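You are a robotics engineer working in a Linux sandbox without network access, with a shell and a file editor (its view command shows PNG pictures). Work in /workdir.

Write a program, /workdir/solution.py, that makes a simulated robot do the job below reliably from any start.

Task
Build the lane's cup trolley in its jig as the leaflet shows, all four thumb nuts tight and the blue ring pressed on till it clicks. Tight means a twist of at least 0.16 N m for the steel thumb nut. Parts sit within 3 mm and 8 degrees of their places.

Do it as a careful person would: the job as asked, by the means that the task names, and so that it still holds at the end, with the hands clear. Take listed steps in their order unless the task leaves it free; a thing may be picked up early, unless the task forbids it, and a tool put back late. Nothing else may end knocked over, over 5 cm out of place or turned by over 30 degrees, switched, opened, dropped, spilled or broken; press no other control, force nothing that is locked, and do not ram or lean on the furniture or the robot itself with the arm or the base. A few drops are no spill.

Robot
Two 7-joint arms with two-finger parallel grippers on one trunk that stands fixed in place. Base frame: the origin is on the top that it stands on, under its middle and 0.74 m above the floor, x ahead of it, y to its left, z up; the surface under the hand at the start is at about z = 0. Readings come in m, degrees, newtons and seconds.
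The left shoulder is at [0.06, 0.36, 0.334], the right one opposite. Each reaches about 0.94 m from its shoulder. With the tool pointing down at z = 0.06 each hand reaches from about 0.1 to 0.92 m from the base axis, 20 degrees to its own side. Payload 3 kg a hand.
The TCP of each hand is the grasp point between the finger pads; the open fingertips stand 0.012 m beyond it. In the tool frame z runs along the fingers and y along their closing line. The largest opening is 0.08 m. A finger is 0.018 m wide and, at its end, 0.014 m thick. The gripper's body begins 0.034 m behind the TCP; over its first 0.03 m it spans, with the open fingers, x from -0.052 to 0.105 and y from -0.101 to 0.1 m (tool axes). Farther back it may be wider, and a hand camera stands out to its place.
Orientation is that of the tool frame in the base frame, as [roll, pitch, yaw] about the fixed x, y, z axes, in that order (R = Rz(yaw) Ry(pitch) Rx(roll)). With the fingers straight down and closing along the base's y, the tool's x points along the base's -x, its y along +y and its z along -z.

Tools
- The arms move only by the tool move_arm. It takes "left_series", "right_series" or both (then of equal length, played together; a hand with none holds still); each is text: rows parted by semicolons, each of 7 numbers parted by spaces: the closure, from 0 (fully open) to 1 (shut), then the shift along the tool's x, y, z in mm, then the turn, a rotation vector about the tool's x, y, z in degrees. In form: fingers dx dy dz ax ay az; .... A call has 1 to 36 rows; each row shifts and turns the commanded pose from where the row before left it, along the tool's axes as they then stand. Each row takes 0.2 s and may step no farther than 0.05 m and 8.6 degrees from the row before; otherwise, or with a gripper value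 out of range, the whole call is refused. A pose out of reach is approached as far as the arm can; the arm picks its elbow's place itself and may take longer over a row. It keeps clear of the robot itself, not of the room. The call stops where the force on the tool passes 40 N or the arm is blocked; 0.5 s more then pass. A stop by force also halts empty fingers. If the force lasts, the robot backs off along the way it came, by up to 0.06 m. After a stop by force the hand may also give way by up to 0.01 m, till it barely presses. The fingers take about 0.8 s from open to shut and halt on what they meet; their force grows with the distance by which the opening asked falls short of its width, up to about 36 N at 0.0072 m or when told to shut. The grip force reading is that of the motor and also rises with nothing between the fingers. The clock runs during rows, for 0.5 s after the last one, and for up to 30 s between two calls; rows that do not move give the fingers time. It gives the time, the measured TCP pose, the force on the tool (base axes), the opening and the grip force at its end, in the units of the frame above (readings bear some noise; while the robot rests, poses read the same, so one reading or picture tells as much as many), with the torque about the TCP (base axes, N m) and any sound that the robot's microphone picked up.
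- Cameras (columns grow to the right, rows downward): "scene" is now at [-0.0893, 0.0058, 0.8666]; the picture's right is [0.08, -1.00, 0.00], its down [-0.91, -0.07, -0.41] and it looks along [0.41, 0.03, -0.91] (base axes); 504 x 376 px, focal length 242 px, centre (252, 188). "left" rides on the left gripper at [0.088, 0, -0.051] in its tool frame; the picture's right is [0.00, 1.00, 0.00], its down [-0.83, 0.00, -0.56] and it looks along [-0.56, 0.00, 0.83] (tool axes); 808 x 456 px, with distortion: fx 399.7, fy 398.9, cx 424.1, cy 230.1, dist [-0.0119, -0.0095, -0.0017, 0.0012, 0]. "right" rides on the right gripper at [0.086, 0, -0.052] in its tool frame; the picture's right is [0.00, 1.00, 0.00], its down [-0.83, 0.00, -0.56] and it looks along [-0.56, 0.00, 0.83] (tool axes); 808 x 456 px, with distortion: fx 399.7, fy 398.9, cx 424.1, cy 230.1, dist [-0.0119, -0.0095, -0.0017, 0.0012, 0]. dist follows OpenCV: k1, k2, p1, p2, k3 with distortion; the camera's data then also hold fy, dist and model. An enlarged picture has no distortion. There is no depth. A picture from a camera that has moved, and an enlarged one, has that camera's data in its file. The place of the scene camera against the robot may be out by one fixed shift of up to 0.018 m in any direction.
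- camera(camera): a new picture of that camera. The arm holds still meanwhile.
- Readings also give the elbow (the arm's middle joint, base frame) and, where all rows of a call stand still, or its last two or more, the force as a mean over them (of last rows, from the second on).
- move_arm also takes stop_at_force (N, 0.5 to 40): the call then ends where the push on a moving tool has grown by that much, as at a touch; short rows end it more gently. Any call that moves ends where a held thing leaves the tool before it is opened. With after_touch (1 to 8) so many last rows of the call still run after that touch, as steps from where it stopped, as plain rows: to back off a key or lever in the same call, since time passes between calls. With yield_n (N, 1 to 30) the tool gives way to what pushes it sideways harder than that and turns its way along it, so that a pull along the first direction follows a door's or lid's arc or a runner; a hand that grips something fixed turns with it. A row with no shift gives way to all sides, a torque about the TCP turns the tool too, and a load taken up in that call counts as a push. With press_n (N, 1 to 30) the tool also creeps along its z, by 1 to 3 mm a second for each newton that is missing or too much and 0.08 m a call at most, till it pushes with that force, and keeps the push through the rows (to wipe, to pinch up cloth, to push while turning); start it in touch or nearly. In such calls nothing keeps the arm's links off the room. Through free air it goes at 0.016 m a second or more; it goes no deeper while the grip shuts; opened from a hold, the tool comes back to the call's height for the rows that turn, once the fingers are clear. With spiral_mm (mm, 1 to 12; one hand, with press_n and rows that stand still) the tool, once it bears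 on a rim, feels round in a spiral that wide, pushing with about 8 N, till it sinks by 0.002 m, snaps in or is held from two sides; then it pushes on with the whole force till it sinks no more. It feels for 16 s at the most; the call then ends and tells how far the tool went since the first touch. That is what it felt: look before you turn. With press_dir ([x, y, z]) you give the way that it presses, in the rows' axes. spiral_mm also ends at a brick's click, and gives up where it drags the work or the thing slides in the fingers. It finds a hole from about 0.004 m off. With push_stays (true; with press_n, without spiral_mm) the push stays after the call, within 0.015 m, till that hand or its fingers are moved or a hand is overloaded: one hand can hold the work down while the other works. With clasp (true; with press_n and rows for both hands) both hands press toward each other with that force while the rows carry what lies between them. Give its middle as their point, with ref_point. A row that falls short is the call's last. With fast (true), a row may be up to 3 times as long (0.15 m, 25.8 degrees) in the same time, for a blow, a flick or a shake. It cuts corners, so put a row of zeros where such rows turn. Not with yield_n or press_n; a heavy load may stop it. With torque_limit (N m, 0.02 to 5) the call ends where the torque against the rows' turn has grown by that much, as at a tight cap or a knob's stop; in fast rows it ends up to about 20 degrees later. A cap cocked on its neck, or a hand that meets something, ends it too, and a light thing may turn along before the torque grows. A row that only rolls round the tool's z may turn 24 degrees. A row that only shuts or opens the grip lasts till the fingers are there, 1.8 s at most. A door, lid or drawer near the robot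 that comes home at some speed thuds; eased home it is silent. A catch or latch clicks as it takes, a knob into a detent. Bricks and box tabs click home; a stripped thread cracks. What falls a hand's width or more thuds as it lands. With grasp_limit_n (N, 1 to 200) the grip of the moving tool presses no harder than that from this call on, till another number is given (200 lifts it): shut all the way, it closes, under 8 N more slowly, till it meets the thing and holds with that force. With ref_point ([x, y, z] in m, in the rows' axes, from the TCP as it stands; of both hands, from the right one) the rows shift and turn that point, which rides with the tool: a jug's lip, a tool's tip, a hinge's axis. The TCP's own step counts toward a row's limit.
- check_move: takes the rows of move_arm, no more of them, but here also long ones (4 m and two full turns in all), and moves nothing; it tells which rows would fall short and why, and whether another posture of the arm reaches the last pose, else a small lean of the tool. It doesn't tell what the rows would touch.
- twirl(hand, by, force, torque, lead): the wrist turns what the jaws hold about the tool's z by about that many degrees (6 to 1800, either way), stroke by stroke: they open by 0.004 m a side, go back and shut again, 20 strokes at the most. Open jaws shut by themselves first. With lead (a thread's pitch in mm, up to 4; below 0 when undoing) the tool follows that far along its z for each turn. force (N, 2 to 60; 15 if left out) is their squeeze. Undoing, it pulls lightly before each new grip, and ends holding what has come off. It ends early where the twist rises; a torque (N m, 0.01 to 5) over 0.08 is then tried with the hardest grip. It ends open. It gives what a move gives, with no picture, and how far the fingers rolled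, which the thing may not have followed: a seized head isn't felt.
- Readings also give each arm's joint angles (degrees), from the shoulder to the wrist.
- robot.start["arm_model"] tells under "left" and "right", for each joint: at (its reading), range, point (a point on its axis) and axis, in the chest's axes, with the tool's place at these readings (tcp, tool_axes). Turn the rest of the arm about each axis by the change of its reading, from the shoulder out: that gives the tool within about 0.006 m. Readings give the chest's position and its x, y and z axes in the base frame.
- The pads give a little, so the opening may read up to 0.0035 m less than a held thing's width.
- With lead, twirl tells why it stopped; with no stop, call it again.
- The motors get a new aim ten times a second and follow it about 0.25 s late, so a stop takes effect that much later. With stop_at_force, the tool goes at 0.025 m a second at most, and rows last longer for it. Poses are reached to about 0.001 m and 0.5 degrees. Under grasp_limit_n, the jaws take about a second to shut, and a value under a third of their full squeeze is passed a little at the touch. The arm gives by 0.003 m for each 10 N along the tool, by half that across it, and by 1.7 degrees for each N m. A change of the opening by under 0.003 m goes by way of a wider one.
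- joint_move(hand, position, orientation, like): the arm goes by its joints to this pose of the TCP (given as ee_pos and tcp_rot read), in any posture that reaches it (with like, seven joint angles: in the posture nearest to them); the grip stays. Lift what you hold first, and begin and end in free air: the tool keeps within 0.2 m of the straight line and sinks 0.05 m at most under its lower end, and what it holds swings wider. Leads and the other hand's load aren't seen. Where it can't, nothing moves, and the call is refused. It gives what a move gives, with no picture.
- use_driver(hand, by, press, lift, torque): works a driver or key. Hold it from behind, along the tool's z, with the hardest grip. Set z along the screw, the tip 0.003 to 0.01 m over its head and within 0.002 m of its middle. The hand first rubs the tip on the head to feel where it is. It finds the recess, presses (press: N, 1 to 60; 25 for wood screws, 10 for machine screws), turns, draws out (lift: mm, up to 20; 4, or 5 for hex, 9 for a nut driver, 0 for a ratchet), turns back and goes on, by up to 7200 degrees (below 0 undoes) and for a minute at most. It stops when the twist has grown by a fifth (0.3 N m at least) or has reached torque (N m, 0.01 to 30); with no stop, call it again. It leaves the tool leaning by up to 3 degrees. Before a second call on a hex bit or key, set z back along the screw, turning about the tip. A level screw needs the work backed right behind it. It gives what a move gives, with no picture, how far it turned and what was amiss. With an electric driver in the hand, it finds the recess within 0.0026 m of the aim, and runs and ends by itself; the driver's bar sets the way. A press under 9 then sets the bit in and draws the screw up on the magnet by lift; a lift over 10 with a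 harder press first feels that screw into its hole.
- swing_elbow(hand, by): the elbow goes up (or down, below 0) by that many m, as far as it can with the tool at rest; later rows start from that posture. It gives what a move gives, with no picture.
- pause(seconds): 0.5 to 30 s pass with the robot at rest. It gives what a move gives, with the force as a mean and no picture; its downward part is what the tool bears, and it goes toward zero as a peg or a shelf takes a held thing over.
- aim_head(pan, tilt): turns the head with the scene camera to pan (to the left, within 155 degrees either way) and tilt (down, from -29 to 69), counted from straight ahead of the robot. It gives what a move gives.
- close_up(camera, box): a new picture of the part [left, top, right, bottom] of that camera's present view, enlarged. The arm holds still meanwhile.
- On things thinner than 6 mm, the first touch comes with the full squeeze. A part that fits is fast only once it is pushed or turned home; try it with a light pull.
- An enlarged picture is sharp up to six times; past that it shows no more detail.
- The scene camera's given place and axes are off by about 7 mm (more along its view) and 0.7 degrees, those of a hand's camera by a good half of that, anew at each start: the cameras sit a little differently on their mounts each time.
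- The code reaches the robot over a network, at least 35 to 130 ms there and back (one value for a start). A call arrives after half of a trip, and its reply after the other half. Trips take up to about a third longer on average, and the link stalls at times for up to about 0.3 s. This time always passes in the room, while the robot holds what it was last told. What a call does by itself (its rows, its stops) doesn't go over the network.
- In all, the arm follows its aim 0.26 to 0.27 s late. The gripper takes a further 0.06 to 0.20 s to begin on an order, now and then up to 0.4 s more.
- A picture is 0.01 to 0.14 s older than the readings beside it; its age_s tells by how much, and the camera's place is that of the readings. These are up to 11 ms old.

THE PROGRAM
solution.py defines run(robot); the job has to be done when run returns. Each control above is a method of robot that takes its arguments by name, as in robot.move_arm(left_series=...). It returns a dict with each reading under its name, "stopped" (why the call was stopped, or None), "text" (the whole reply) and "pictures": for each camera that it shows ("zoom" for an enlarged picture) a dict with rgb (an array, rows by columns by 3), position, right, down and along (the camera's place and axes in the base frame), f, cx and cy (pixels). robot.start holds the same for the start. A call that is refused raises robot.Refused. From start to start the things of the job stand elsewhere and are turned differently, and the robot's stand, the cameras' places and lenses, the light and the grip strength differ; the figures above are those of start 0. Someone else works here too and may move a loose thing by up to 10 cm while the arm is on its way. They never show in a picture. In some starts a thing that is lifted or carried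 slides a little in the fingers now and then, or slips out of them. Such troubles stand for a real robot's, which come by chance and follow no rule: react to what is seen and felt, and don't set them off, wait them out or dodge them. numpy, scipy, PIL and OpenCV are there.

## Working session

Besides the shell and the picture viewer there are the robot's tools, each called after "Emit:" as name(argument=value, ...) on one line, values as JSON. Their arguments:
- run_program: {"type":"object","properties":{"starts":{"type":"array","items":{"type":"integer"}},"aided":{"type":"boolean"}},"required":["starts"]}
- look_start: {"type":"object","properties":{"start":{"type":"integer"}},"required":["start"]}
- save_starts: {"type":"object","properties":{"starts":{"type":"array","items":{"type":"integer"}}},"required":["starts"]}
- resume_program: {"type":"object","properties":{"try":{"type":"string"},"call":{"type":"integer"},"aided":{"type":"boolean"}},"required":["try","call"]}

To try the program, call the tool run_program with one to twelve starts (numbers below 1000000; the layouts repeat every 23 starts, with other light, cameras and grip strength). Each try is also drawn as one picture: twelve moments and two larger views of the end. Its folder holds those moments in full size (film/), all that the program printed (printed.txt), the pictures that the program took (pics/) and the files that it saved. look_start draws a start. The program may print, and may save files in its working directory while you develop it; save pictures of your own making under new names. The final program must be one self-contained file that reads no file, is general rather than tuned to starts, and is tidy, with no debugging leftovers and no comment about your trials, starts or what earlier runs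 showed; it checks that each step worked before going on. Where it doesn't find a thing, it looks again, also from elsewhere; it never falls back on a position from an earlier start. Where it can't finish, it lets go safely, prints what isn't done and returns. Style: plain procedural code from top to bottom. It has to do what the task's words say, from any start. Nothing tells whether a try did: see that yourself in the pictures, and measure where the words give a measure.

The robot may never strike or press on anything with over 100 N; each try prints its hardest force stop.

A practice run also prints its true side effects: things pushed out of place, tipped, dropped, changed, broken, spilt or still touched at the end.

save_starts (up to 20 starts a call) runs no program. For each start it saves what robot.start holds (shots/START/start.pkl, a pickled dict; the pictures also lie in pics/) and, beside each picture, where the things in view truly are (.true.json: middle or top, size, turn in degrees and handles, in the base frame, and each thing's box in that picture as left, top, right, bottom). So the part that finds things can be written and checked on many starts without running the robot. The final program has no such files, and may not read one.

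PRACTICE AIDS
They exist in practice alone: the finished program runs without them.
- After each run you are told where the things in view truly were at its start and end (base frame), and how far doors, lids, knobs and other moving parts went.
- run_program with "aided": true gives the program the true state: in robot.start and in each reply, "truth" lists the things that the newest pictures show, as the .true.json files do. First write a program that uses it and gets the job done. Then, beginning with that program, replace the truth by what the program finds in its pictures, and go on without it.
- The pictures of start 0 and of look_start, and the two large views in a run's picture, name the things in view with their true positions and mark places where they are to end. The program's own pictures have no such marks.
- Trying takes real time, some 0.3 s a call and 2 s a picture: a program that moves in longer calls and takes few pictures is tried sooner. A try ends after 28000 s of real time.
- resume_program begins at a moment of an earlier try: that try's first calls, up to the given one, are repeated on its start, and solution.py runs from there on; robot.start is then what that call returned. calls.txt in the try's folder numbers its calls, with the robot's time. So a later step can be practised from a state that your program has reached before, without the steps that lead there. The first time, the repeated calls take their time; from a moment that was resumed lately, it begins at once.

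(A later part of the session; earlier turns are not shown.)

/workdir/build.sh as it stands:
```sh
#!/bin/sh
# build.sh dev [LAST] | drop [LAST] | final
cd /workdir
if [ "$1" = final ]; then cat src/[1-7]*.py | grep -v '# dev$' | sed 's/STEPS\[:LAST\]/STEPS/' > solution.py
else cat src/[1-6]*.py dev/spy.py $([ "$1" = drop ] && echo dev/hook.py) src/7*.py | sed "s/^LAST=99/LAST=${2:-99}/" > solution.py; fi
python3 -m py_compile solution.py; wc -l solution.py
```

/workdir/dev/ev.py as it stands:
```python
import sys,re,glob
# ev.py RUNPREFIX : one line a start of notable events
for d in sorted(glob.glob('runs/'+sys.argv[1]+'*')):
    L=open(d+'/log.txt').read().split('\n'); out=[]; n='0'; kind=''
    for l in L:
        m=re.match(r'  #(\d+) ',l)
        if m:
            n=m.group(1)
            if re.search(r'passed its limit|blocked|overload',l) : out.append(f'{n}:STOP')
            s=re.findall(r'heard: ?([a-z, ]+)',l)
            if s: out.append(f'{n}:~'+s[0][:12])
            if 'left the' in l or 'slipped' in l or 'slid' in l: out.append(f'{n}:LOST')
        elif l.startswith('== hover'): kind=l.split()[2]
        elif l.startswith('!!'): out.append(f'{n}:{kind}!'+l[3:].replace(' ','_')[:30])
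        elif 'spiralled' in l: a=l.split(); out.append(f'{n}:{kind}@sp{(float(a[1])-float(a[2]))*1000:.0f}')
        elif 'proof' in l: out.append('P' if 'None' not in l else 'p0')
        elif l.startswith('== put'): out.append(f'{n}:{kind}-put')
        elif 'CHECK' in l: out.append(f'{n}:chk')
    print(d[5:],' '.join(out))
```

```bash
cd /workdir; cat src/60_work* src/70_run*; cat dev/spy.py dev/hook.py
```

```text
# ---------------------------------------------------------------- building

def carrying_poses(held, foot, yaws):
    """Tool poses that bring a held part upright to a place, at each of some yaws."""
    axes = turn(2, yaws) @ held["axes"].T
    return foot - axes @ held["foot"], axes


def foot_height(job):
    position, axes = tool_pose(job, job["held"]["hand"])
    return (position + axes @ job["held"]["foot"])[2]


def wound_back(job, hand, step):
    """The yaw at which a hand begins its strokes on a nut."""
    outward = from_frame(job["chassis"][hand], (*step[1], 0)) - job["shoulder"][hand]
    return np.degrees(np.arctan2(outward[1], outward[0])) + WOUND_BACK[hand]


def bring_over(robot, job, step):
    """Carries the held part over its place; gives its yaw there, or None if this grip or this hand won't do."""
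    (kind, place, _, seat), held = step, job["held"]
    hand, chassis = held["hand"], job["chassis"][held["hand"]]
    if not abs(lean_of(held["axes"])) < 5 or (kind == "nut" and hand != job["hands"][0]):
        return None
    foot = from_frame(chassis, (*place, seat))
    yaws = chassis[2] + np.arange(0, 360, 180 if kind in ("clamp", "deck") else 15)
    if kind == "nut":
        yaws = np.array([wound_back(job, hand, step) - yaw_of(held["axes"].T)])
    targets, axes = carrying_poses(held, foot, yaws)
    costs = crowding(obstacles(job), targets, axes, opening_for(held["width"], 0.008)) if kind != "nut" else np.zeros(1)
    _, index = reach(robot, job, {hand: 0}, targets, axes, costs)
    log('== over', kind, hand, index, None if index is None else costs[index])  # dev
    return None if index is None else yaws[index]


def see_deck_in_hand(robot, job):
    """Corrects how the deck lies in the fingers by what the hand's camera shows."""
    held = job["held"]
    view = hand_view(robot, job, held["hand"])
    position, axes = tool_pose(job, held["hand"])
    foot, turned, share = fit_deck([dict(view, clear_rows=len(view["rgb"]))], position + axes @ held["foot"],
                                   axes @ held["axes"], np.array([100, 100, 100, 20, 20, 3]))
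    log('   deck in hand', held['foot'] * 1000, (foot - position) @ axes * 1000, Rotation.from_matrix(turned @ (axes @ held['axes']).T).as_rotvec(degrees=True), share)  # dev
    if share > 0.35:
        held["foot"], held["axes"] = (foot - position) @ axes, axes.T @ turned


def press_ring(robot, job, hand):
    """Lets go of a ring that has not clicked and presses on its rim with the fingertips; raises Dropped if in vain."""
    let_go(robot, job, hand, PARTS["ring"]["width"])
    rim = from_frame(job["chassis"][hand], (0, 0, DECK_TOP + PARTS["ring"]["height"] + FINGERTIP))
    set_fingers(robot, job, hand, PARTS["ring"]["width"] - 0.014)
    slide(robot, job, hand, rim + [0, 0, 0.025], pointing_down(yaw_of(job["aim"][hand][1])))
    text = slide(robot, job, hand, rim - [0, 0, 0.003], step=0.004, stop_at_force=6)["text"]
    text += stay(robot, job, hand, 15, press_n=28)["text"]
    job["aim"][hand] = tool_pose(job, hand)
    log('   pressed', job["aim"][hand][0][2] - rim[2], 'snap' in text)  # dev
    home = "snap" in text or abs(job["aim"][hand][0][2] - rim[2]) < 0.0015
    back_out(robot, job, hand)
    if not home:
        raise Dropped(hand)
    return True


def lower_in(robot, job, step, yaw):
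    """Lowers the held part onto its place, feeling for the way if it meets a rim; tells whether it went in."""
    (kind, place, touch, seat), hand = step, job["held"]["hand"]
    if kind == "deck":
        see_deck_in_hand(robot, job)
    target, axes = carrying_poses(job["held"], from_frame(job["chassis"][hand], (*place, seat)), yaw)
    above = target + [0, 0, touch - seat + 0.004]
    slide(robot, job, hand, above + [0, 0, 0.02], axes)
    line_up(robot, job, hand, above, axes)
    text = slide(robot, job, hand, at_height(job["aim"][hand][0], target[2] - 0.003), step=0.004, stop_at_force=6)["text"]
    log('   lowered', foot_height(job), seat)  # dev
    if "snap" not in text and (kind == "ring" or foot_height(job) > seat + 0.002):
        text = stay(robot, job, hand, 10, press_n=22 if kind == "ring" else 10, spiral_mm=4, press_dir=(-axes[2]).tolist())["text"]
        job["aim"][hand] = tool_pose(job, hand)
        log('   spiralled', foot_height(job), seat)  # dev
    return "snap" in text or (press_ring(robot, job, hand) if kind == "ring" else foot_height(job) < seat + 0.0025)


def roll(robot, job, hand, angle, pace, sink=0.0, **options):
    """Turns the tool about its own axis, with a row for the fingers before and a row of rest after.

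    Tells whether the torque ended the turn.
    """
    count = int(np.ceil(abs(angle) / pace))
    closure = job["closure"][hand]
    rows = [(0, 0)] + [(sink / count, angle / count)] * count + [(0, 0)]
    position, axes = job["aim"][hand]
    job["aim"][hand] = position + sink * axes[:, 2], axes @ turn(2, angle)
    text = ";".join(f"{closure:.3f} 0 0 {depth * 1000:.3f} 0 0 {by:.3f}" for depth, by in rows)
    return "torque" in (note(job, hand, robot.move_arm(**{hand + "_series": text}, **options))["stopped"] or "")


def tighten(robot, job, hand, step):
    """Runs a nut down its stud and tightens it until it holds against the proof torque."""
    def wind_back():
        job["closure"][hand] = 1 - (width + 0.009) / OPENING
        turned = wrap(start - yaw_of(job["aim"][hand][1]) - 150) + 150
        sink = np.clip(job["aim"][hand][0][2] - DECK_TOP - grip, 0, NUT_PITCH * turned / 360)
        roll(robot, job, hand, -turned, 24, sink)

    width, grip, start = PARTS["nut"]["width"], 0.016, yaw_of(job["aim"][hand][1])
    job["held"] = None
    set_fingers(robot, job, hand, width + 0.009)
    line_up(robot, job, hand, from_frame(job["chassis"][hand], (*step[1], step[3] + grip - 0.001)), pointing_down(start))
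    for _ in range(18):
        job["closure"][hand] = 1 - (width - 0.003) / OPENING
        seated = roll(robot, job, hand, STROKE, 24, torque_limit=0.07)
        if job["now"][hand + "_grip_width"] < width - 0.0015:
            raise Dropped(hand)
        wind_back()
        if seated:
            set_fingers(robot, job, hand, 0, grasp_limit_n=36)
            roll(robot, job, hand, 60, 4)
            wind_back()
            set_fingers(robot, job, hand, 0)
            tight = roll(robot, job, hand, 60, 2, torque_limit=PROOF_TORQUE)
            log('   proof', tight or None)  # dev
            if tight:
                return
            wind_back()
    raise RuntimeError("a nut turns on and on without getting tight")


def in_place(robot, job, hand, step):
    """Whether a coloured part shows in its place now that the hand has left it."""
    kind, place, _, seat = step
    view, chassis = hand_view(robot, job, hand), job["chassis"][hand]
    share = view["colours"][kind][cover_of(view, placed(kind, from_frame(chassis, (*place, seat)), turn(2, chassis[2])))].mean()
    log('   in place', kind, share)  # dev
    return share > 0.2


def tighten_fallen(robot, job, step):
    """Tightens a nut that has fallen onto its stud."""
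    hand = job["hands"][0]
    target = from_frame(job["chassis"][hand], (*step[1], step[3] + PARTS["nut"]["grip"]))
    if not reach(robot, job, {hand: 0}, target, pointing_down([wound_back(job, hand, step)]), np.zeros(1))[0]:
        raise RuntimeError("a nut on its stud is out of reach")
    tighten(robot, job, hand, step)
    let_go(robot, job, hand, PARTS["nut"]["width"])


def fit_part(robot, job, step):
    """Fetches a part and fits it; gives the step that is done.

    A part that won't go in is put down and taken anew, and one that falls is looked for.
    """
    kind = step[0]
    hands = dict(zip(job["hands"], (0, 150 if kind == "nut" else 25)))
    for _ in range(10):
        try:
            fallen = take(robot, job, hands, kind)
            if fallen:
                log('!! on its stud')  # dev
                tighten_fallen(robot, job, fallen)
                return fallen
            hand, width = job["held"]["hand"], job["held"]["width"]
            yaw = bring_over(robot, job, step)
            if yaw is not None and lower_in(robot, job, step, yaw):
                if kind == "nut":
                    tighten(robot, job, hand, step)
                let_go(robot, job, hand, width)
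                if kind in COLOURS and not in_place(robot, job, hand, step):
                    raise Dropped(hand)
                return step
            log('!! not in' if yaw is not None else '   hand over')  # dev
            if yaw is not None:
                job["upset"].add(kind)
            elif abs(lean_of(job["held"]["axes"])) < 5:
                hands[hand] += 100
            back_out(robot, job, hand)
            put_down(robot, job, min(hands, key=hands.get))
        except Dropped as drop:
            log('!! dropped')  # dev
            job["upset"].add(kind)
            let_go(robot, job, drop.args[0], PARTS[kind]["width"])
            list_things(job, scene_view(robot, job))
    raise RuntimeError(f"the {kind} won't go in")


def stand_clear(robot, job):
    """Puts down what is still held and folds both arms away."""
    try:
        if job["held"]:
            back_out(robot, job, job["held"]["hand"])
            put_down(robot, job, job["hands"][0])
    except (Dropped, RuntimeError, robot.Refused):
        print("The held part could not be put down.")
    job["held"] = None
    for hand in SIDE:
        try:
            park(robot, job, hand)
        except (RuntimeError, robot.Refused) as trouble:
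            print("Not clear:", trouble)


def run(robot):
    robot = Spy(robot)  # dev
    start = robot.start
    job = {"now": start, "closure": dict.fromkeys(SIDE, 0.0), "limits": np.array(start["arm_model"]["right"]["range"]),
           "shoulder": {hand: np.add(start["chest position"], start["arm_model"][hand]["point"][0]) for hand in SIDE},
           "leaflet": (9.0, 0.0, -90.0), "scene shift": np.zeros(3), "fix": {}, "chassis": {},
           "things": [], "misses": [], "built": [], "held": None, "upset": set(),
           "last seen": np.array([0.35, 0.0, 0.0])}
    job["aim"] = {hand: tool_pose(job, hand) for hand in SIDE}
    robot.job = job  # dev
    try:
        survey(robot, job)
        for step in STEPS[:LAST]:
            while step not in job["built"]:
                job["built"].append(fit_part(robot, job, step))
        print("The trolley is built.")
    except (RuntimeError, robot.Refused) as trouble:
        print("Stopped:", trouble)
        print("Not done:", ", ".join(step[0] for step in STEPS if step not in job["built"]))
    stand_clear(robot, job)
LOG=open('log.txt','w')
LAST=99
def log(*a): print(*[np.round(x,4).tolist() if isinstance(x,(np.ndarray,float,np.floating)) else x for x in a],file=LOG,flush=True)
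NAMES={'belt clamp':'clamp','sensor tag':'tag','brass bush':'bush','guide wheel':'wheel','trolley deck':'deck','steel thumb nut':'nut','cup ring':'ring'}
class Spy:
    def __init__(s,r): s.r=r; s.Refused=r.Refused; s.start=r.start; s.n=0; s.now=r.start; s.rec=[]
    def __getattr__(s,n):
        f=getattr(s.r,n)
        def g(**k):
            try: r=f(**k)
            except s.r.Refused as e:
                log('REFUSED',n,str(e)[:200]); raise
            s.n+=1
            hs=[h for h in SIDE if h+'_series' in k or k.get('hand')==h]
            if 'left_ee_pos' in r: s.now=r
            if n in('move_arm','joint_move'):
                h=hs[0]
                extra=[l[:230] for l in r['text'].split('\n') if l.strip() and not l.startswith(('t:','left_','right_','chest','head','left joints','right joints'))]
                log(f'  #{s.n}',n[0],r['t'],h[0],r[h+'_ee_pos'],r[h+'_tcp_rot'],'F',r[h+'_force'],'T',r[h+'_torque'][2],'w',r[h+'_grip_width'],r[h+'_grasp_force'],[round(x) for x in r[h+'_joint angles']],{a:v for a,v in k.items() if not a.endswith('series')} if n[0]=='m' else '',extra or '')
            if n=='check_move' and 'every row' not in r['text']: log('  CHECK',r['text'][:500].replace('\n',' '))
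            if n=='close_up':
                T=r.get('truth') or []; T=T['things'] if isinstance(T,dict) else T
                c=k['camera']; near=[]
                if c in SIDE:
                    p=np.array(s.now[c+'_ee_pos']); near=[(NAMES.get(t['name'],t['name']),t['centre'],t['yaw'],t['tilt']) for t in T if norm((t['centre']-p)[:2])<0.02]
                log(f'  #{s.n} picture',c,near)
                s.rec.append(dict(n=s.n,cam=c,truth=T,now={a:v for a,v in s.now.items() if a not in('pictures','truth','text')}))
                import pickle; pickle.dump(s.rec,open('rec.pkl','wb'))
            return r
        return g


_bring_over=bring_over; _dropped=set(); _rng=None
def bring_over(robot,job,step):
    global _rng
    if _rng is None: _rng=np.random.default_rng(int(robot.start['left_ee_pos'][0]*1e4+robot.start['right_ee_pos'][0]*1e5))
    yaw=_bring_over(robot,job,step); n=len(job['built'])
    if yaw is not None and n not in _dropped:
        _dropped.add(n)
        if _rng.random()<DROP.get(step[0],0):
            hand=job['held']['hand']; pos,axes=job['aim'][hand]; a=_rng.uniform(0,6.28); v=np.array([np.cos(a),np.sin(a),0])
            inward=unit(at_height(job['jig'],0)-at_height(pos,0))*(norm((at_height(job['jig'],0)-pos)[:2])>.02)
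            slide(robot,job,hand,pos+(v+.7*inward)*_rng.uniform(0,.035)); log('!! forced',step[0])
            d=-axes.T@v*_rng.uniform(0,4); job['closure'][hand]=1-min(job['held']['width']+.006,.08)/.08
            robot.move_arm(**{hand+'_series':';'.join([f"{job['closure'][hand]:.3f} {d[0]:.1f} {d[1]:.1f} 0 0 0 0"]*3)})
            job['aim'][hand]=job['aim'][hand][0]+3*axes@d/1000,axes
            set_fingers(robot,job,hand,0)
    return yaw
DROP=dict(clamp=.3,tag=.4,bush=.15,wheel=.06,deck=.35,nut=.3,ring=.25)
```

```bash
cd /workdir; ./build.sh dev; rm -rf dev/src_033; cp -r src dev/src_033
```

```text
1713 solution.py
```

Emit:
run_program(starts=[37,38,39,40,41,42,43,44,45,46,47,48], aided=true)

```text
start 37: the program ran to its end; ended at 1163 s after 646 calls; force stops 0; side effects: none; picture: runs/033_start37/film.png
truly, at the start (base frame, m): brass bush middle [0.305, 0.256, 0.013], turned 13.0 degrees; guide wheel middle [0.503, 0.216, 0.007], turned -139.0 degrees; brass bush middle [0.3, 0.398, 0.013], turned 149.0 degrees; guide wheel middle [0.267, 0.215, 0.007], turned -84.0 degrees; brass bush middle [0.578, 0.319, 0.013], turned -158.0 degrees; guide wheel middle [0.52, 0.105, 0.007], turned 129.0 degrees; belt clamp middle [0.663, 0.402, 0.008], turned -56.0 degrees; sensor tag middle [0.549, 0.283, 0.01], turned 91.0 degrees; trolley deck middle [0.288, -0.085, 0.018], turned 34.0 degrees; cup ring middle [0.067, -0.112, 0.011], turned 171.0 degrees; leaflet middle [0.572, -0.077, 0.133], turned -135.0 degrees; trolley chassis middle [0.368, 0.127, 0.034], turned -135.0 degrees
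truly, at the end (base frame, m): brass bush middle [0.349, 0.067, 0.029], turned 21.0 degrees; guide wheel middle [0.308, 0.108, 0.029], turned -17.0 degrees; guide wheel middle [0.349, 0.066, 0.029], turned 175.0 degrees; brass bush middle [0.387, 0.187, 0.029], turned 159.0 degrees; brass bush middle [0.428, 0.146, 0.029], turned 173.0 degrees; guide wheel middle [0.428, 0.146, 0.029], turned 175.0 degrees; belt clamp middle [0.375, 0.12, 0.024], turned -135.0 degrees; sensor tag middle [0.351, 0.144, 0.026], turned 15.0 degrees; trolley deck middle [0.368, 0.127, 0.049], turned 45.0 degrees; steel thumb nut middle [0.428, 0.146, 0.054], turned 45.0 degrees; steel thumb nut middle [0.348, 0.067, 0.054], turned 129.0 degrees; steel thumb nut middle [0.307, 0.108, 0.054], turned 35.0 degrees; steel thumb nut middle [0.386, 0.187, 0.054], turned 113.0 degrees; cup ring middle [0.368, 0.127, 0.058], turned -84.0 degrees
The trolley is built.

start 38: the program ran to its end; ended at 907 s after 507 calls; force stops 0; side effects: none; picture: runs/033_start38/film.png
truly, at the start (base frame, m): guide wheel middle [0.601, 0.262, 0.007], turned -89.0 degrees; brass bush middle [0.523, 0.306, 0.013], turned 5.0 degrees; guide wheel middle [0.487, 0.051, 0.007], turned 41.0 degrees; guide wheel middle [0.568, 0.152, 0.007], turned 45.0 degrees; brass bush middle [0.507, 0.147, 0.013], turned -56.0 degrees; guide wheel middle [0.341, 0.314, 0.007], turned 113.0 degrees; belt clamp middle [0.392, 0.428, 0.008], turned 56.0 degrees; sensor tag middle [0.656, 0.236, 0.01], turned -124.0 degrees; trolley deck middle [0.223, 0.228, 0.008], turned -48.0 degrees; steel thumb nut middle [0.108, -0.025, 0.007], turned -178.0 degrees; cup ring middle [0.314, -0.12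, 0.011], turned 34.0 degrees; leaflet middle [0.572, -0.077, 0.133], turned -135.0 degrees; trolley chassis middle [0.368, 0.127, 0.034], turned -135.0 degrees
truly, at the end (base frame, m): guide wheel middle [0.348, 0.067, 0.029], turned -119.0 degrees; brass bush middle [0.348, 0.067, 0.029], turned -42.0 degrees; guide wheel middle [0.308, 0.108, 0.029], turned 24.0 degrees; guide wheel middle [0.387, 0.188, 0.029], turned 41.0 degrees; brass bush middle [0.428, 0.146, 0.029], turned -72.0 degrees; guide wheel middle [0.428, 0.146, 0.029], turned 68.0 degrees; sensor tag middle [0.35, 0.144, 0.026], turned -135.0 degrees; trolley deck middle [0.368, 0.127, 0.049], turned -135.0 degrees; steel thumb nut middle [0.307, 0.108, 0.054], turned 82.0 degrees; steel thumb nut middle [0.387, 0.187, 0.054], turned 150.0 degrees; steel thumb nut middle [0.428, 0.146, 0.056], turned -94.0 degrees; steel thumb nut middle [0.348, 0.067, 0.054], turned -23.0 degrees; cup ring middle [0.368, 0.127, 0.058], turned 79.0 degrees
The trolley is built.

start 39: the program ran to its end; ended at 833 s after 477 calls; force stops 0; side effects: none; picture: runs/033_start39/film.png
truly, at the start (base frame, m): brass bush middle [0.669, 0.319, 0.013], turned -49.0 degrees; guide wheel middle [0.272, 0.205, 0.007], turned -123.0 degrees; brass bush middle [0.557, 0.332, 0.013], turned -26.0 degrees; guide wheel middle [0.332, 0.394, 0.007], turned 54.0 degrees; guide wheel middle [0.549, 0.442, 0.007], turned 169.0 degrees; guide wheel middle [0.488, 0.236, 0.007], turned 51.0 degrees; belt clamp middle [0.556, 0.156, 0.008], turned 11.0 degrees; sensor tag middle [0.451, 0.329, 0.01], turned -53.0 degrees; trolley deck middle [0.458, 0.058, 0.012], turned -122.0 degrees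; cup ring middle [0.14, 0.053, 0.011], turned -180.0 degrees; leaflet middle [0.572, -0.077, 0.133], turned -135.0 degrees; trolley chassis middle [0.368, 0.127, 0.034], turned -135.0 degrees
truly, at the end (base frame, m): brass bush middle [0.349, 0.066, 0.029], turned -96.0 degrees; guide wheel middle [0.428, 0.147, 0.029], turned -152.0 degrees; brass bush middle [0.428, 0.146, 0.029], turned -56.0 degrees; guide wheel middle [0.387, 0.187, 0.029], turned -5.0 degrees; guide wheel middle [0.307, 0.108, 0.029], turned 125.0 degrees; guide wheel middle [0.348, 0.067, 0.029], turned 51.0 degrees; belt clamp middle [0.375, 0.12, 0.024], turned 45.0 degrees; sensor tag middle [0.351, 0.144, 0.026], turned -36.0 degrees; trolley deck middle [0.368, 0.127, 0.049], turned -135.0 degrees; steel thumb nut middle [0.428, 0.146, 0.054], turned -10.0 degrees; steel thumb nut middle [0.307, 0.108, 0.054], turned 90.0 degrees; steel thumb nut middle [0.349, 0.067, 0.054], turned -40.0 degrees; steel thumb nut middle [0.387, 0.187, 0.054], turned -175.0 degrees; cup ring middle [0.368, 0.127, 0.058], turned -164.0 degrees
The trolley is built.

start 40: the program ran to its end; ended at 1061 s after 640 calls; force stops 0; side effects: none; picture: runs/033_start40/film.png
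truly, at the start (base frame, m): brass bush middle [0.507, 0.258, 0.013], turned 171.0 degrees; guide wheel middle [0.542, 0.362, 0.007], turned 119.0 degrees; brass bush middle [0.668, 0.254, 0.013], turned -89.0 degrees; guide wheel middle [0.642, 0.324, 0.007], turned -23.0 degrees; brass bush middle [0.448, 0.283, 0.013], turned 9.0 degrees; guide wheel middle [0.539, 0.156, 0.007], turned -76.0 degrees; brass bush middle [0.425, 0.349, 0.013], turned -39.0 degrees; guide wheel middle [0.308, 0.242, 0.007], turned 3.0 degrees; belt clamp middle [0.592, 0.252, 0.008], turned -177.0 degrees; trolley deck middle [0.318, -0.027, 0.014], turned -43.0 degrees; steel thumb nut middle [0.498, 0.053, 0.007], turned 159.0 degrees; steel thumb nut middle [0.388, 0.01, 0.007], turned 39.0 degrees; cup ring middle [0.103, -0.137, 0.011], turned 144.0 degrees; leaflet middle [0.577, -0.079, 0.133], turned -134.0 degrees; trolley chassis middle [0.368, 0.127, 0.034], turned -135.0 degrees
truly, at the end (base frame, m): brass bush middle [0.388, 0.187, 0.029], turned 156.0 degrees; guide wheel middle [0.348, 0.067, 0.029], turned 43.0 degrees; brass bush middle [0.308, 0.109, 0.029], turned -135.0 degrees; guide wheel middle [0.428, 0.145, 0.029], turned -9.0 degrees; brass bush middle [0.428, 0.146, 0.029], turned -21.0 degrees; guide wheel middle [0.388, 0.187, 0.029], turned -92.0 degrees; brass bush middle [0.348, 0.067, 0.029], turned -100.0 degrees; guide wheel middle [0.308, 0.109, 0.029], turned 0.0 degrees; belt clamp middle [0.375, 0.12, 0.024], turned -136.0 degrees; trolley deck middle [0.368, 0.127, 0.049], turned -135.0 degrees; steel thumb nut middle [0.387, 0.187, 0.054], turned -55.0 degrees; steel thumb nut middle [0.428, 0.146, 0.054], turned -63.0 degrees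; steel thumb nut middle [0.173, 0.414, 0.011], turned 52.0 degrees; steel thumb nut middle [0.348, 0.067, 0.054], turned -17.0 degrees; cup ring middle [0.103, -0.137, 0.011], turned 144.0 degrees
Stopped: the nut can't be picked up
Not done: nut, ring

start 41: the program ran to its end; ended at 917 s after 533 calls; force stops 0; side effects: none; picture: runs/033_start41/film.png
truly, at the start (base frame, m): brass bush middle [0.538, 0.287, 0.013], turned 92.0 degrees; guide wheel middle [0.505, 0.096, 0.007], turned 109.0 degrees; brass bush middle [0.547, 0.353, 0.013], turned -7.0 degrees; guide wheel middle [0.596, 0.208, 0.007], turned 166.0 degrees; brass bush middle [0.382, 0.401, 0.013], turned 117.0 degrees; guide wheel middle [0.37, 0.285, 0.007], turned -1.0 degrees; brass bush middle [0.553, 0.139, 0.013], turned 147.0 degrees; guide wheel middle [0.498, 0.177, 0.007], turned 146.0 degrees; belt clamp middle [0.536, 0.43, 0.008], turned -71.0 degrees; sensor tag middle [0.453, 0.342, 0.01], turned -155.0 degrees; trolley deck middle [0.25, -0.075, 0.018], turned -20.0 degrees; steel thumb nut middle [0.464, 0.002, 0.007], turned -44.0 degrees; cup ring middle [0.11, 0.069, 0.011], turned 143.0 degrees; leaflet middle [0.558, -0.093, 0.133], turned -137.0 degrees; trolley chassis middle [0.368, 0.127, 0.034], turned -135.0 degrees
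truly, at the end (base frame, m): brass bush middle [0.428, 0.146, 0.029], turned 84.0 degrees; guide wheel middle [0.428, 0.147, 0.029], turned 170.0 degrees; brass bush middle [0.349, 0.067, 0.029], turned -53.0 degrees; guide wheel middle [0.387, 0.188, 0.029], turned 167.0 degrees; brass bush middle [0.387, 0.188, 0.029], turned 66.0 degrees; guide wheel middle [0.307, 0.109, 0.029], turned 4.0 degrees; brass bush middle [0.307, 0.109, 0.029], turned 143.0 degrees; guide wheel middle [0.348, 0.068, 0.029], turned -169.0 degrees; belt clamp middle [0.375, 0.121, 0.024], turned -135.0 degrees; sensor tag middle [0.351, 0.145, 0.026], turned -137.0 degrees; trolley deck middle [0.368, 0.127, 0.049], turned 45.0 degrees; steel thumb nut middle [0.348, 0.067, 0.054], turned -120.0 degrees; steel thumb nut middle [0.308, 0.109, 0.054], turned 33.0 degrees; steel thumb nut middle [0.428, 0.146, 0.054], turned 27.0 degrees; steel thumb nut middle [0.387, 0.187, 0.054], turned -69.0 degrees; cup ring middle [0.368, 0.127, 0.058], turned 68.0 degrees
The trolley is built.

start 42: the program ran to its end; ended at 877 s after 482 calls; force stops 0; side effects: none; picture: runs/033_start42/film.png
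truly, at the start (base frame, m): guide wheel middle [0.635, 0.297, 0.007], turned -63.0 degrees; brass bush middle [0.578, 0.179, 0.013], turned 122.0 degrees; guide wheel middle [0.459, 0.099, 0.007], turned 20.0 degrees; guide wheel middle [0.539, 0.329, 0.007], turned -148.0 degrees; brass bush middle [0.297, 0.413, 0.013], turned 123.0 degrees; guide wheel middle [0.568, 0.407, 0.007], turned 145.0 degrees; belt clamp middle [0.411, 0.313, 0.008], turned -105.0 degrees; sensor tag middle [0.485, 0.277, 0.01], turned -66.0 degrees; trolley deck middle [0.299, -0.087, 0.018], turned -105.0 degrees; steel thumb nut middle [0.345, 0.281, 0.007], turned -155.0 degrees; cup ring middle [0.073, 0.185, 0.011], turned 31.0 degrees; leaflet middle [0.608, -0.047, 0.133], turned -135.0 degrees; trolley chassis middle [0.368, 0.127, 0.034], turned -135.0 degrees
truly, at the end (base frame, m): guide wheel middle [0.387, 0.188, 0.029], turned -77.0 degrees; brass bush middle [0.428, 0.147, 0.029], turned 122.0 degrees; guide wheel middle [0.307, 0.109, 0.029], turned 21.0 degrees; guide wheel middle [0.428, 0.147, 0.029], turned -163.0 degrees; brass bush middle [0.308, 0.109, 0.029], turned 63.0 degrees; guide wheel middle [0.349, 0.067, 0.029], turned 70.0 degrees; belt clamp middle [0.375, 0.12, 0.024], turned -135.0 degrees; sensor tag middle [0.351, 0.145, 0.026], turned -23.0 degrees; trolley deck middle [0.368, 0.127, 0.049], turned 45.0 degrees; steel thumb nut middle [0.428, 0.147, 0.054], turned -64.0 degrees; steel thumb nut middle [0.349, 0.068, 0.054], turned 90.0 degrees; steel thumb nut middle [0.308, 0.109, 0.054], turned 90.0 degrees; steel thumb nut middle [0.387, 0.188, 0.054], turned -95.0 degrees; cup ring middle [0.368, 0.127, 0.058], turned -14.0 degrees
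The trolley is built.

start 43: the program ran to its end; ended at 2396 s after 1715 calls; force stops 0; side effects: none; picture: runs/033_start43/film.png
truly, at the start (base frame, m): guide wheel middle [0.431, 0.269, 0.007], turned -12.0 degrees; guide wheel middle [0.723, 0.215, 0.007], turned -127.0 degrees; brass bush middle [0.539, 0.346, 0.013], turned -175.0 degrees; guide wheel middle [0.524, 0.204, 0.007], turned -154.0 degrees; brass bush middle [0.55, 0.146, 0.013], turned 54.0 degrees; guide wheel middle [0.399, 0.004, 0.007], turned 92.0 degrees; belt clamp middle [0.652, 0.268, 0.008], turned 30.0 degrees; sensor tag middle [0.506, 0.135, 0.01], turned 100.0 degrees; trolley deck middle [0.154, -0.151, 0.008], turned -55.0 degrees; cup ring middle [0.105, 0.062, 0.011], turned -65.0 degrees; leaflet middle [0.596, -0.039, 0.133], turned -136.0 degrees; trolley chassis middle [0.368, 0.127, 0.034], turned -135.0 degrees
truly, at the end (base frame, m): brass bush middle [0.308, 0.109, 0.029], turned 134.0 degrees; guide wheel middle [0.427, 0.146, 0.029], turned -58.0 degrees; brass bush middle [0.388, 0.188, 0.029], turned -141.0 degrees; guide wheel middle [0.387, 0.188, 0.029], turned -142.0 degrees; brass bush middle [0.348, 0.068, 0.029], turned 139.0 degrees; guide wheel middle [0.349, 0.069, 0.029], turned 179.0 degrees; brass bush middle [0.428, 0.146, 0.029], turned 54.0 degrees; guide wheel middle [0.308, 0.109, 0.029], turned 17.0 degrees; belt clamp middle [0.375, 0.12, 0.024], turned 45.0 degrees; sensor tag middle [0.351, 0.144, 0.026], turned 101.0 degrees; trolley deck middle [0.354, 0.021, 0.026], turned 12.0 degrees; steel thumb nut middle [0.359, -0.062, 0.007], turned 178.0 degrees; steel thumb nut middle [0.225, 0.08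, 0.007], turned -160.0 degrees; steel thumb nut middle [0.249, -0.011, 0.007], turned 162.0 degrees; steel thumb nut middle [0.25, 0.2, 0.007], turned -78.0 degrees; cup ring middle [0.105, 0.062, 0.011], turned -65.0 degrees
Stopped: the deck can't be picked up
Not done: deck, nut, nut, nut, nut, ring

start 44: the program ran to its end; ended at 1252 s after 667 calls; force stops 0; side effects: none; picture: runs/033_start44/film.png
truly, at the start (base frame, m): brass bush middle [0.492, 0.218, 0.013], turned 68.0 degrees; guide wheel middle [0.582, 0.14, 0.007], turned -65.0 degrees; brass bush middle [0.459, 0.01, 0.013], turned -150.0 degrees; guide wheel middle [0.484, 0.293, 0.007], turned 20.0 degrees; guide wheel middle [0.388, 0.28, 0.007], turned -34.0 degrees; guide wheel middle [0.41, 0.05, 0.007], turned -132.0 degrees; belt clamp middle [0.59, 0.242, 0.008], turned 77.0 degrees; trolley deck middle [0.326, -0.096, 0.015], turned 38.0 degrees; steel thumb nut middle [0.162, -0.077, 0.007], turned -39.0 degrees; steel thumb nut middle [0.269, -0.221, 0.007], turned 105.0 degrees; steel thumb nut middle [0.076, 0.145, 0.007], turned -105.0 degrees; cup ring middle [0.194, 0.226, 0.011], turned -46.0 degrees; leaflet middle [0.593, -0.067, 0.133], turned -135.0 degrees; trolley chassis middle [0.332, 0.092, 0.034], turned -135.0 degrees
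truly, at the end (base frame, m): brass bush middle [0.272, 0.073, 0.029], turned 38.0 degrees; guide wheel middle [0.272, 0.073, 0.029], turned -95.0 degrees; brass bush middle [0.392, 0.112, 0.029], turned -157.0 degrees; guide wheel middle [0.391, 0.112, 0.029], turned -24.0 degrees; guide wheel middle [0.313, 0.033, 0.029], turned -109.0 degrees; guide wheel middle [0.351, 0.152, 0.029], turned -130.0 degrees; belt clamp middle [0.339, 0.085, 0.024], turned 45.0 degrees; trolley deck middle [0.332, 0.093, 0.049], turned 45.0 degrees; steel thumb nut middle [0.313, 0.032, 0.054], turned -41.0 degrees; steel thumb nut middle [0.351, 0.152, 0.054], turned -139.0 degrees; steel thumb nut middle [0.392, 0.111, 0.054], turned 161.0 degrees; steel thumb nut middle [0.084, 0.007, 0.011], turned -76.0 degrees; cup ring middle [0.194, 0.226, 0.011], turned -46.0 degrees
Stopped: the nut can't be picked up
Not done: nut, ring

start 45: the program ran to its end; ended at 885 s after 541 calls; force stops 0; side effects: none; picture: runs/033_start45/film.png
truly, at the start (base frame, m): guide wheel middle [0.282, 0.308, 0.007], turned 67.0 degrees; guide wheel middle [0.428, 0.327, 0.007], turned 111.0 degrees; brass bush middle [0.53, 0.221, 0.013], turned -164.0 degrees; guide wheel middle [0.435, 0.028, 0.007], turned 150.0 degrees; brass bush middle [0.494, 0.101, 0.013], turned 88.0 degrees; guide wheel middle [0.323, 0.41, 0.007], turned 128.0 degrees; belt clamp middle [0.613, 0.251, 0.008], turned 115.0 degrees; sensor tag middle [0.534, 0.17, 0.01], turned -97.0 degrees; trolley deck middle [0.189, -0.069, 0.014], turned -70.0 degrees; steel thumb nut middle [0.38, -0.038, 0.007], turned -129.0 degrees; steel thumb nut middle [0.198, 0.084, 0.007], turned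 136.0 degrees; steel thumb nut middle [0.276, 0.01, 0.007], turned -64.0 degrees; steel thumb nut middle [0.114, 0.078, 0.007], turned 11.0 degrees; cup ring middle [0.065, -0.128, 0.011], turned 25.0 degrees; leaflet middle [0.557, -0.073, 0.133], turned -139.0 degrees; trolley chassis middle [0.368, 0.127, 0.034], turned -135.0 degrees
truly, at the end (base frame, m): guide wheel middle [0.428, 0.146, 0.029], turned 97.0 degrees; guide wheel middle [0.308, 0.108, 0.029], turned 58.0 degrees; brass bush middle [0.428, 0.146, 0.029], turned -161.0 degrees; guide wheel middle [0.387, 0.188, 0.029], turned 166.0 degrees; brass bush middle [0.348, 0.067, 0.029], turned 88.0 degrees; guide wheel middle [0.349, 0.067, 0.029], turned 51.0 degrees; belt clamp middle [0.375, 0.12, 0.024], turned 45.0 degrees; sensor tag middle [0.351, 0.145, 0.026], turned -112.0 degrees; trolley deck middle [0.368, 0.128, 0.049], turned 45.0 degrees; steel thumb nut middle [0.307, 0.109, 0.054], turned -84.0 degrees; steel thumb nut middle [0.348, 0.067, 0.054], turned 136.0 degrees; steel thumb nut middle [0.428, 0.146, 0.054], turned -78.0 degrees; steel thumb nut middle [0.387, 0.187, 0.054], turned -150.0 degrees; cup ring middle [0.368, 0.128, 0.058], turned 130.0 degrees
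The trolley is built.

start 46: the program ran to its end; ended at 832 s after 495 calls; force stops 0; side effects: none; picture: runs/033_start46/film.png
truly, at the start (base frame, m): brass bush middle [0.585, 0.338, 0.013], turned -147.0 degrees; guide wheel middle [0.514, 0.218, 0.007], turned 15.0 degrees; brass bush middle [0.363, 0.232, 0.013], turned -42.0 degrees; guide wheel middle [0.286, 0.39, 0.007], turned -33.0 degrees; brass bush middle [0.595, 0.255, 0.013], turned -30.0 degrees; guide wheel middle [0.389, 0.324, 0.007], turned -100.0 degrees; guide wheel middle [0.555, 0.398, 0.007], turned -110.0 degrees; belt clamp middle [0.489, 0.301, 0.008], turned 120.0 degrees; sensor tag middle [0.509, 0.127, 0.01], turned -87.0 degrees; trolley deck middle [0.303, -0.076, 0.018], turned -115.0 degrees; steel thumb nut middle [0.075, 0.105, 0.007], turned -80.0 degrees; cup ring middle [0.198, 0.277, 0.011], turned 103.0 degrees; leaflet middle [0.572, -0.077, 0.133], turned -135.0 degrees; trolley chassis middle [0.368, 0.127, 0.034], turned -135.0 degrees
truly, at the end (base frame, m): brass bush middle [0.349, 0.067, 0.029], turned 168.0 degrees; guide wheel middle [0.388, 0.188, 0.029], turned -2.0 degrees; brass bush middle [0.388, 0.187, 0.029], turned -57.0 degrees; guide wheel middle [0.427, 0.146, 0.029], turned -19.0 degrees; brass bush middle [0.428, 0.146, 0.029], turned -51.0 degrees; guide wheel middle [0.348, 0.068, 0.029], turned -146.0 degrees; guide wheel middle [0.308, 0.109, 0.029], turned -140.0 degrees; belt clamp middle [0.375, 0.12, 0.024], turned 45.0 degrees; sensor tag middle [0.351, 0.145, 0.026], turned -104.0 degrees; trolley deck middle [0.368, 0.127, 0.049], turned -135.0 degrees; steel thumb nut middle [0.387, 0.187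, 0.054], turned -73.0 degrees; steel thumb nut middle [0.348, 0.067, 0.054], turned 35.0 degrees; steel thumb nut middle [0.307, 0.109, 0.054], turned 51.0 degrees; steel thumb nut middle [0.428, 0.146, 0.054], turned -75.0 degrees; cup ring middle [0.368, 0.127, 0.058], turned 103.0 degrees
The trolley is built.

start 47: the program ran to its end; ended at 1134 s after 641 calls; force stops 0; side effects: none; picture: runs/033_start47/film.png
truly, at the start (base frame, m): guide wheel middle [0.413, 0.028, 0.007], turned 53.0 degrees; guide wheel middle [0.349, 0.102, 0.007], turned -78.0 degrees; guide wheel middle [0.2, 0.044, 0.007], turned -72.0 degrees; guide wheel middle [0.115, 0.021, 0.007], turned -73.0 degrees; belt clamp middle [0.162, 0.096, 0.008], turned -52.0 degrees; trolley deck middle [0.522, -0.267, 0.014], turned -54.0 degrees; steel thumb nut middle [0.654, -0.205, 0.007], turned -5.0 degrees; steel thumb nut middle [0.47, -0.047, 0.007], turned 64.0 degrees; steel thumb nut middle [0.654, -0.336, 0.007], turned 1.0 degrees; cup ring middle [0.308, -0.274, 0.011], turned -87.0 degrees; leaflet middle [0.61, 0.045, 0.133], turned -46.0 degrees; trolley chassis middle [0.368, -0.127, 0.034], turned -45.0 degrees
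truly, at the end (base frame, m): guide wheel middle [0.387, -0.187, 0.029], turned 39.0 degrees; guide wheel middle [0.308, -0.108, 0.029], turned -77.0 degrees; guide wheel middle [0.349, -0.067, 0.029], turned -147.0 degrees; guide wheel middle [0.427, -0.146, 0.029], turned -89.0 degrees; trolley deck middle [0.367, -0.128, 0.049], turned -45.0 degrees; steel thumb nut middle [0.349, -0.067, 0.054], turned 125.0 degrees; steel thumb nut middle [0.386, -0.188, 0.054], turned -82.0 degrees; steel thumb nut middle [0.308, -0.108, 0.054], turned -163.0 degrees; steel thumb nut middle [0.428, -0.147, 0.054], turned 2.0 degrees; cup ring middle [0.367, -0.128, 0.058], turned -58.0 degrees
The trolley is built.

start 48: the program ran to its end; ended at 938 s after 527 calls; force stops 0; side effects: none; picture: runs/033_start48/film.png
truly, at the start (base frame, m): brass bush middle [0.554, 0.263, 0.013], turned -8.0 degrees; guide wheel middle [0.497, 0.206, 0.007], turned 178.0 degrees; guide wheel middle [0.381, 0.337, 0.007], turned -175.0 degrees; guide wheel middle [0.443, 0.019, 0.007], turned -160.0 degrees; brass bush middle [0.456, 0.263, 0.013], turned 10.0 degrees; guide wheel middle [0.312, 0.258, 0.007], turned 17.0 degrees; belt clamp middle [0.715, 0.198, 0.008], turned -79.0 degrees; sensor tag middle [0.625, 0.212, 0.01], turned 165.0 degrees; trolley deck middle [0.216, -0.019, 0.013], turned -146.0 degrees; steel thumb nut middle [0.129, 0.236, 0.007], turned 43.0 degrees; steel thumb nut middle [0.165, 0.045, 0.007], turned -150.0 degrees; steel thumb nut middle [0.194, 0.159, 0.007], turned 169.0 degrees; cup ring middle [0.086, -0.125, 0.011], turned 62.0 degrees; leaflet middle [0.558, -0.085, 0.133], turned -137.0 degrees; trolley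 chassis middle [0.368, 0.127, 0.034], turned -135.0 degrees
truly, at the end (base frame, m): brass bush middle [0.428, 0.147, 0.029], turned -26.0 degrees; guide wheel middle [0.349, 0.067, 0.029], turned -137.0 degrees; guide wheel middle [0.388, 0.187, 0.029], turned 170.0 degrees; guide wheel middle [0.428, 0.147, 0.029], turned -161.0 degrees; brass bush middle [0.349, 0.067, 0.029], turned -34.0 degrees; guide wheel middle [0.308, 0.108, 0.029], turned 16.0 degrees; belt clamp middle [0.375, 0.12, 0.024], turned -134.0 degrees; sensor tag middle [0.351, 0.144, 0.026], turned 180.0 degrees; trolley deck middle [0.368, 0.127, 0.049], turned -135.0 degrees; steel thumb nut middle [0.387, 0.187, 0.054], turned 118.0 degrees; steel thumb nut middle [0.428, 0.146, 0.054], turned 12.0 degrees; steel thumb nut middle [0.308, 0.108, 0.054], turned 117.0 degrees; steel thumb nut middle [0.349, 0.067, 0.054], turned -120.0 degrees; cup ring middle [0.368, 0.127, 0.058], turned 137.0 degrees
The trolley is built.
```

```bash
cd /workdir; python3 dev/ev.py 033 | cut -c1-600; cat dev/w.sh dev/s.sh
```

```text
033_start37 293:deck@sp-0 305:LOST 305:nut!dropped 336:nut-put 361:nut-put P 445:nut-put 476:nut@sp0 P P P 626:~snap
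033_start38 72:tag!grip_failed_None 74:tag!miss_tag_left 78:tag!miss_tag_None 282:deck@sp0 301:nut@sp0 P P P 422:nut-put P 490:~snap
033_start39 75:tag@sp0 137:bush@sp0 286:nut@sp2 P P 377:nut@sp-0 P P 465:~snap
033_start40 268:deck@sp-1 288:nut@sp1 P 327:~thud 327:LOST 327:nut!dropped 344:nut!miss_nut_None P 419:LOST 419:nut!dropped 439:nut!miss_nut_None 439:nut!miss_nut_None 458:nut-put P 516:nut!miss_nut_None 516:nut!miss_nut_None 621:nut!miss_nut_None 621:nut!miss_nut_None 621:nut!miss_nut_None 621:nut!miss_nut_None 621:nut!miss_nut_None 621:nut!miss_nut_None 621:nut!miss_nut_None 621:nut!miss_nut_None 621:nut!miss_nut_None 621:nut!miss_nut_None
033_start41 232:wheel!grip_failed_None 234:wheel!miss_wheel_left 238:wheel!miss_wheel_None P 335:nut-put 356:nut@sp0 P 396:nut-put 417:nut@sp0 P 456:nut-put P 526:~snap
033_start42 52:clamp@sp0 153:bush-put 293:nut@sp0 P P 378:nut@sp-0 P P 472:~snap
033_start43 74:tag@sp-0 115:bush@sp3 115:bush!not_in 117:bush-put 139:bush!dropped 335:LOST 335:deck!dropped 355:deck!miss_deck_None 470:deck!miss_deck_None 585:deck!miss_deck_None 700:deck!miss_deck_None 815:deck!miss_deck_None 930:deck!miss_deck_None 1045:deck!miss_deck_None 1160:deck!miss_deck_None 1275:deck!miss_deck_None 1390:deck!miss_deck_None 1505:deck!miss_deck_None 1620:deck!miss_deck_None
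033_start44 134:bush@sp0 202:wheel@sp-0 222:wheel@sp0 266:deck@sp-0 278:LOST 278:nut!dropped 308:nut-put 333:nut-put 364:nut@sp-0 P 412:nut!grip_failed_None 414:nut!miss_nut_left 439:nut!dropped 473:nut-put P P 602:nut!miss_nut_None 602:nut!miss_nut_None 608:nut!miss_nut_None 608:nut!miss_nut_None 618:nut!miss_nut_None 626:nut!miss_nut_None 626:nut!miss_nut_None 634:nut!miss_nut_None 641:nut!miss_nut_None 647:nut!miss_nut_None 647:nut!miss_nut_None 647:nut!miss_nut_None
033_start45 192:wheel-put 224:wheel!grip_failed_None 226:wheel!miss_wheel_left 253:wheel!miss_wheel_None P P 406:nut-put 427:nut@sp-0 P P 514:~snap
033_start46 P P 371:nut-put P P 485:~snap
033_start47 80:tag@sp1 95:bush-put 134:bush!dropped 216:bush!dropped 245:bush-put 268:LOST 268:bush!dropped 337:wheel-put 419:deck@sp1 P 482:nut@sp0 P P P 623:~snap
033_start48 54:clamp@sp0 140:bush@sp0 187:wheel@sp0 280:deck@sp-1 300:nut@sp0 P 338:nut-put P 400:nut-put P P 512:~snap
#!/bin/sh
# w.sh RUN FROM TO : log between call numbers, compact
sed -e 's/np.float64//g; s/np.int64//g; s/, /,/g' runs/$1/log.txt | awk -v a=$2 -v b=$3 '/^  #/{n=substr($1,2)+0} n>=a&&n<=b' | sed -e "s/'stops so far[^']*',\?//; s/\[\]//; s/; the commanded pose.*//; s/ {} / /; s/stopped in row/stop/; s/ hand): the/)/; s/force on the tool/F/; s/(the readings are from after the stop)//" | { if [ -z "$J" ]; then sed -E 's/ \[-?[0-9]+(,-?[0-9]+){6}\]//'; else cat; fi; } | cut -c1-${W:-190}
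#!/bin/sh
# s.sh RUN FROM TO : log without plain moves
sed -e 's/np.float64//g; s/np.int64//g; s/, /,/g' runs/$1/log.txt | awk -v a=$2 -v b=$3 '/^  #/{n=substr($1,2)+0} n>=a&&n<=b' | grep -v '^  #[0-9]* [mj] .*\[\] *$' | grep -v '^  #[0-9]* [mj] .*[]}] *$' | grep -v 'picture scene\|REFUSED' | sed -E 's/([0-9]\.[0-9]{3})[0-9]{3,}/\1/g' | cut -c1-${W:-200}
```

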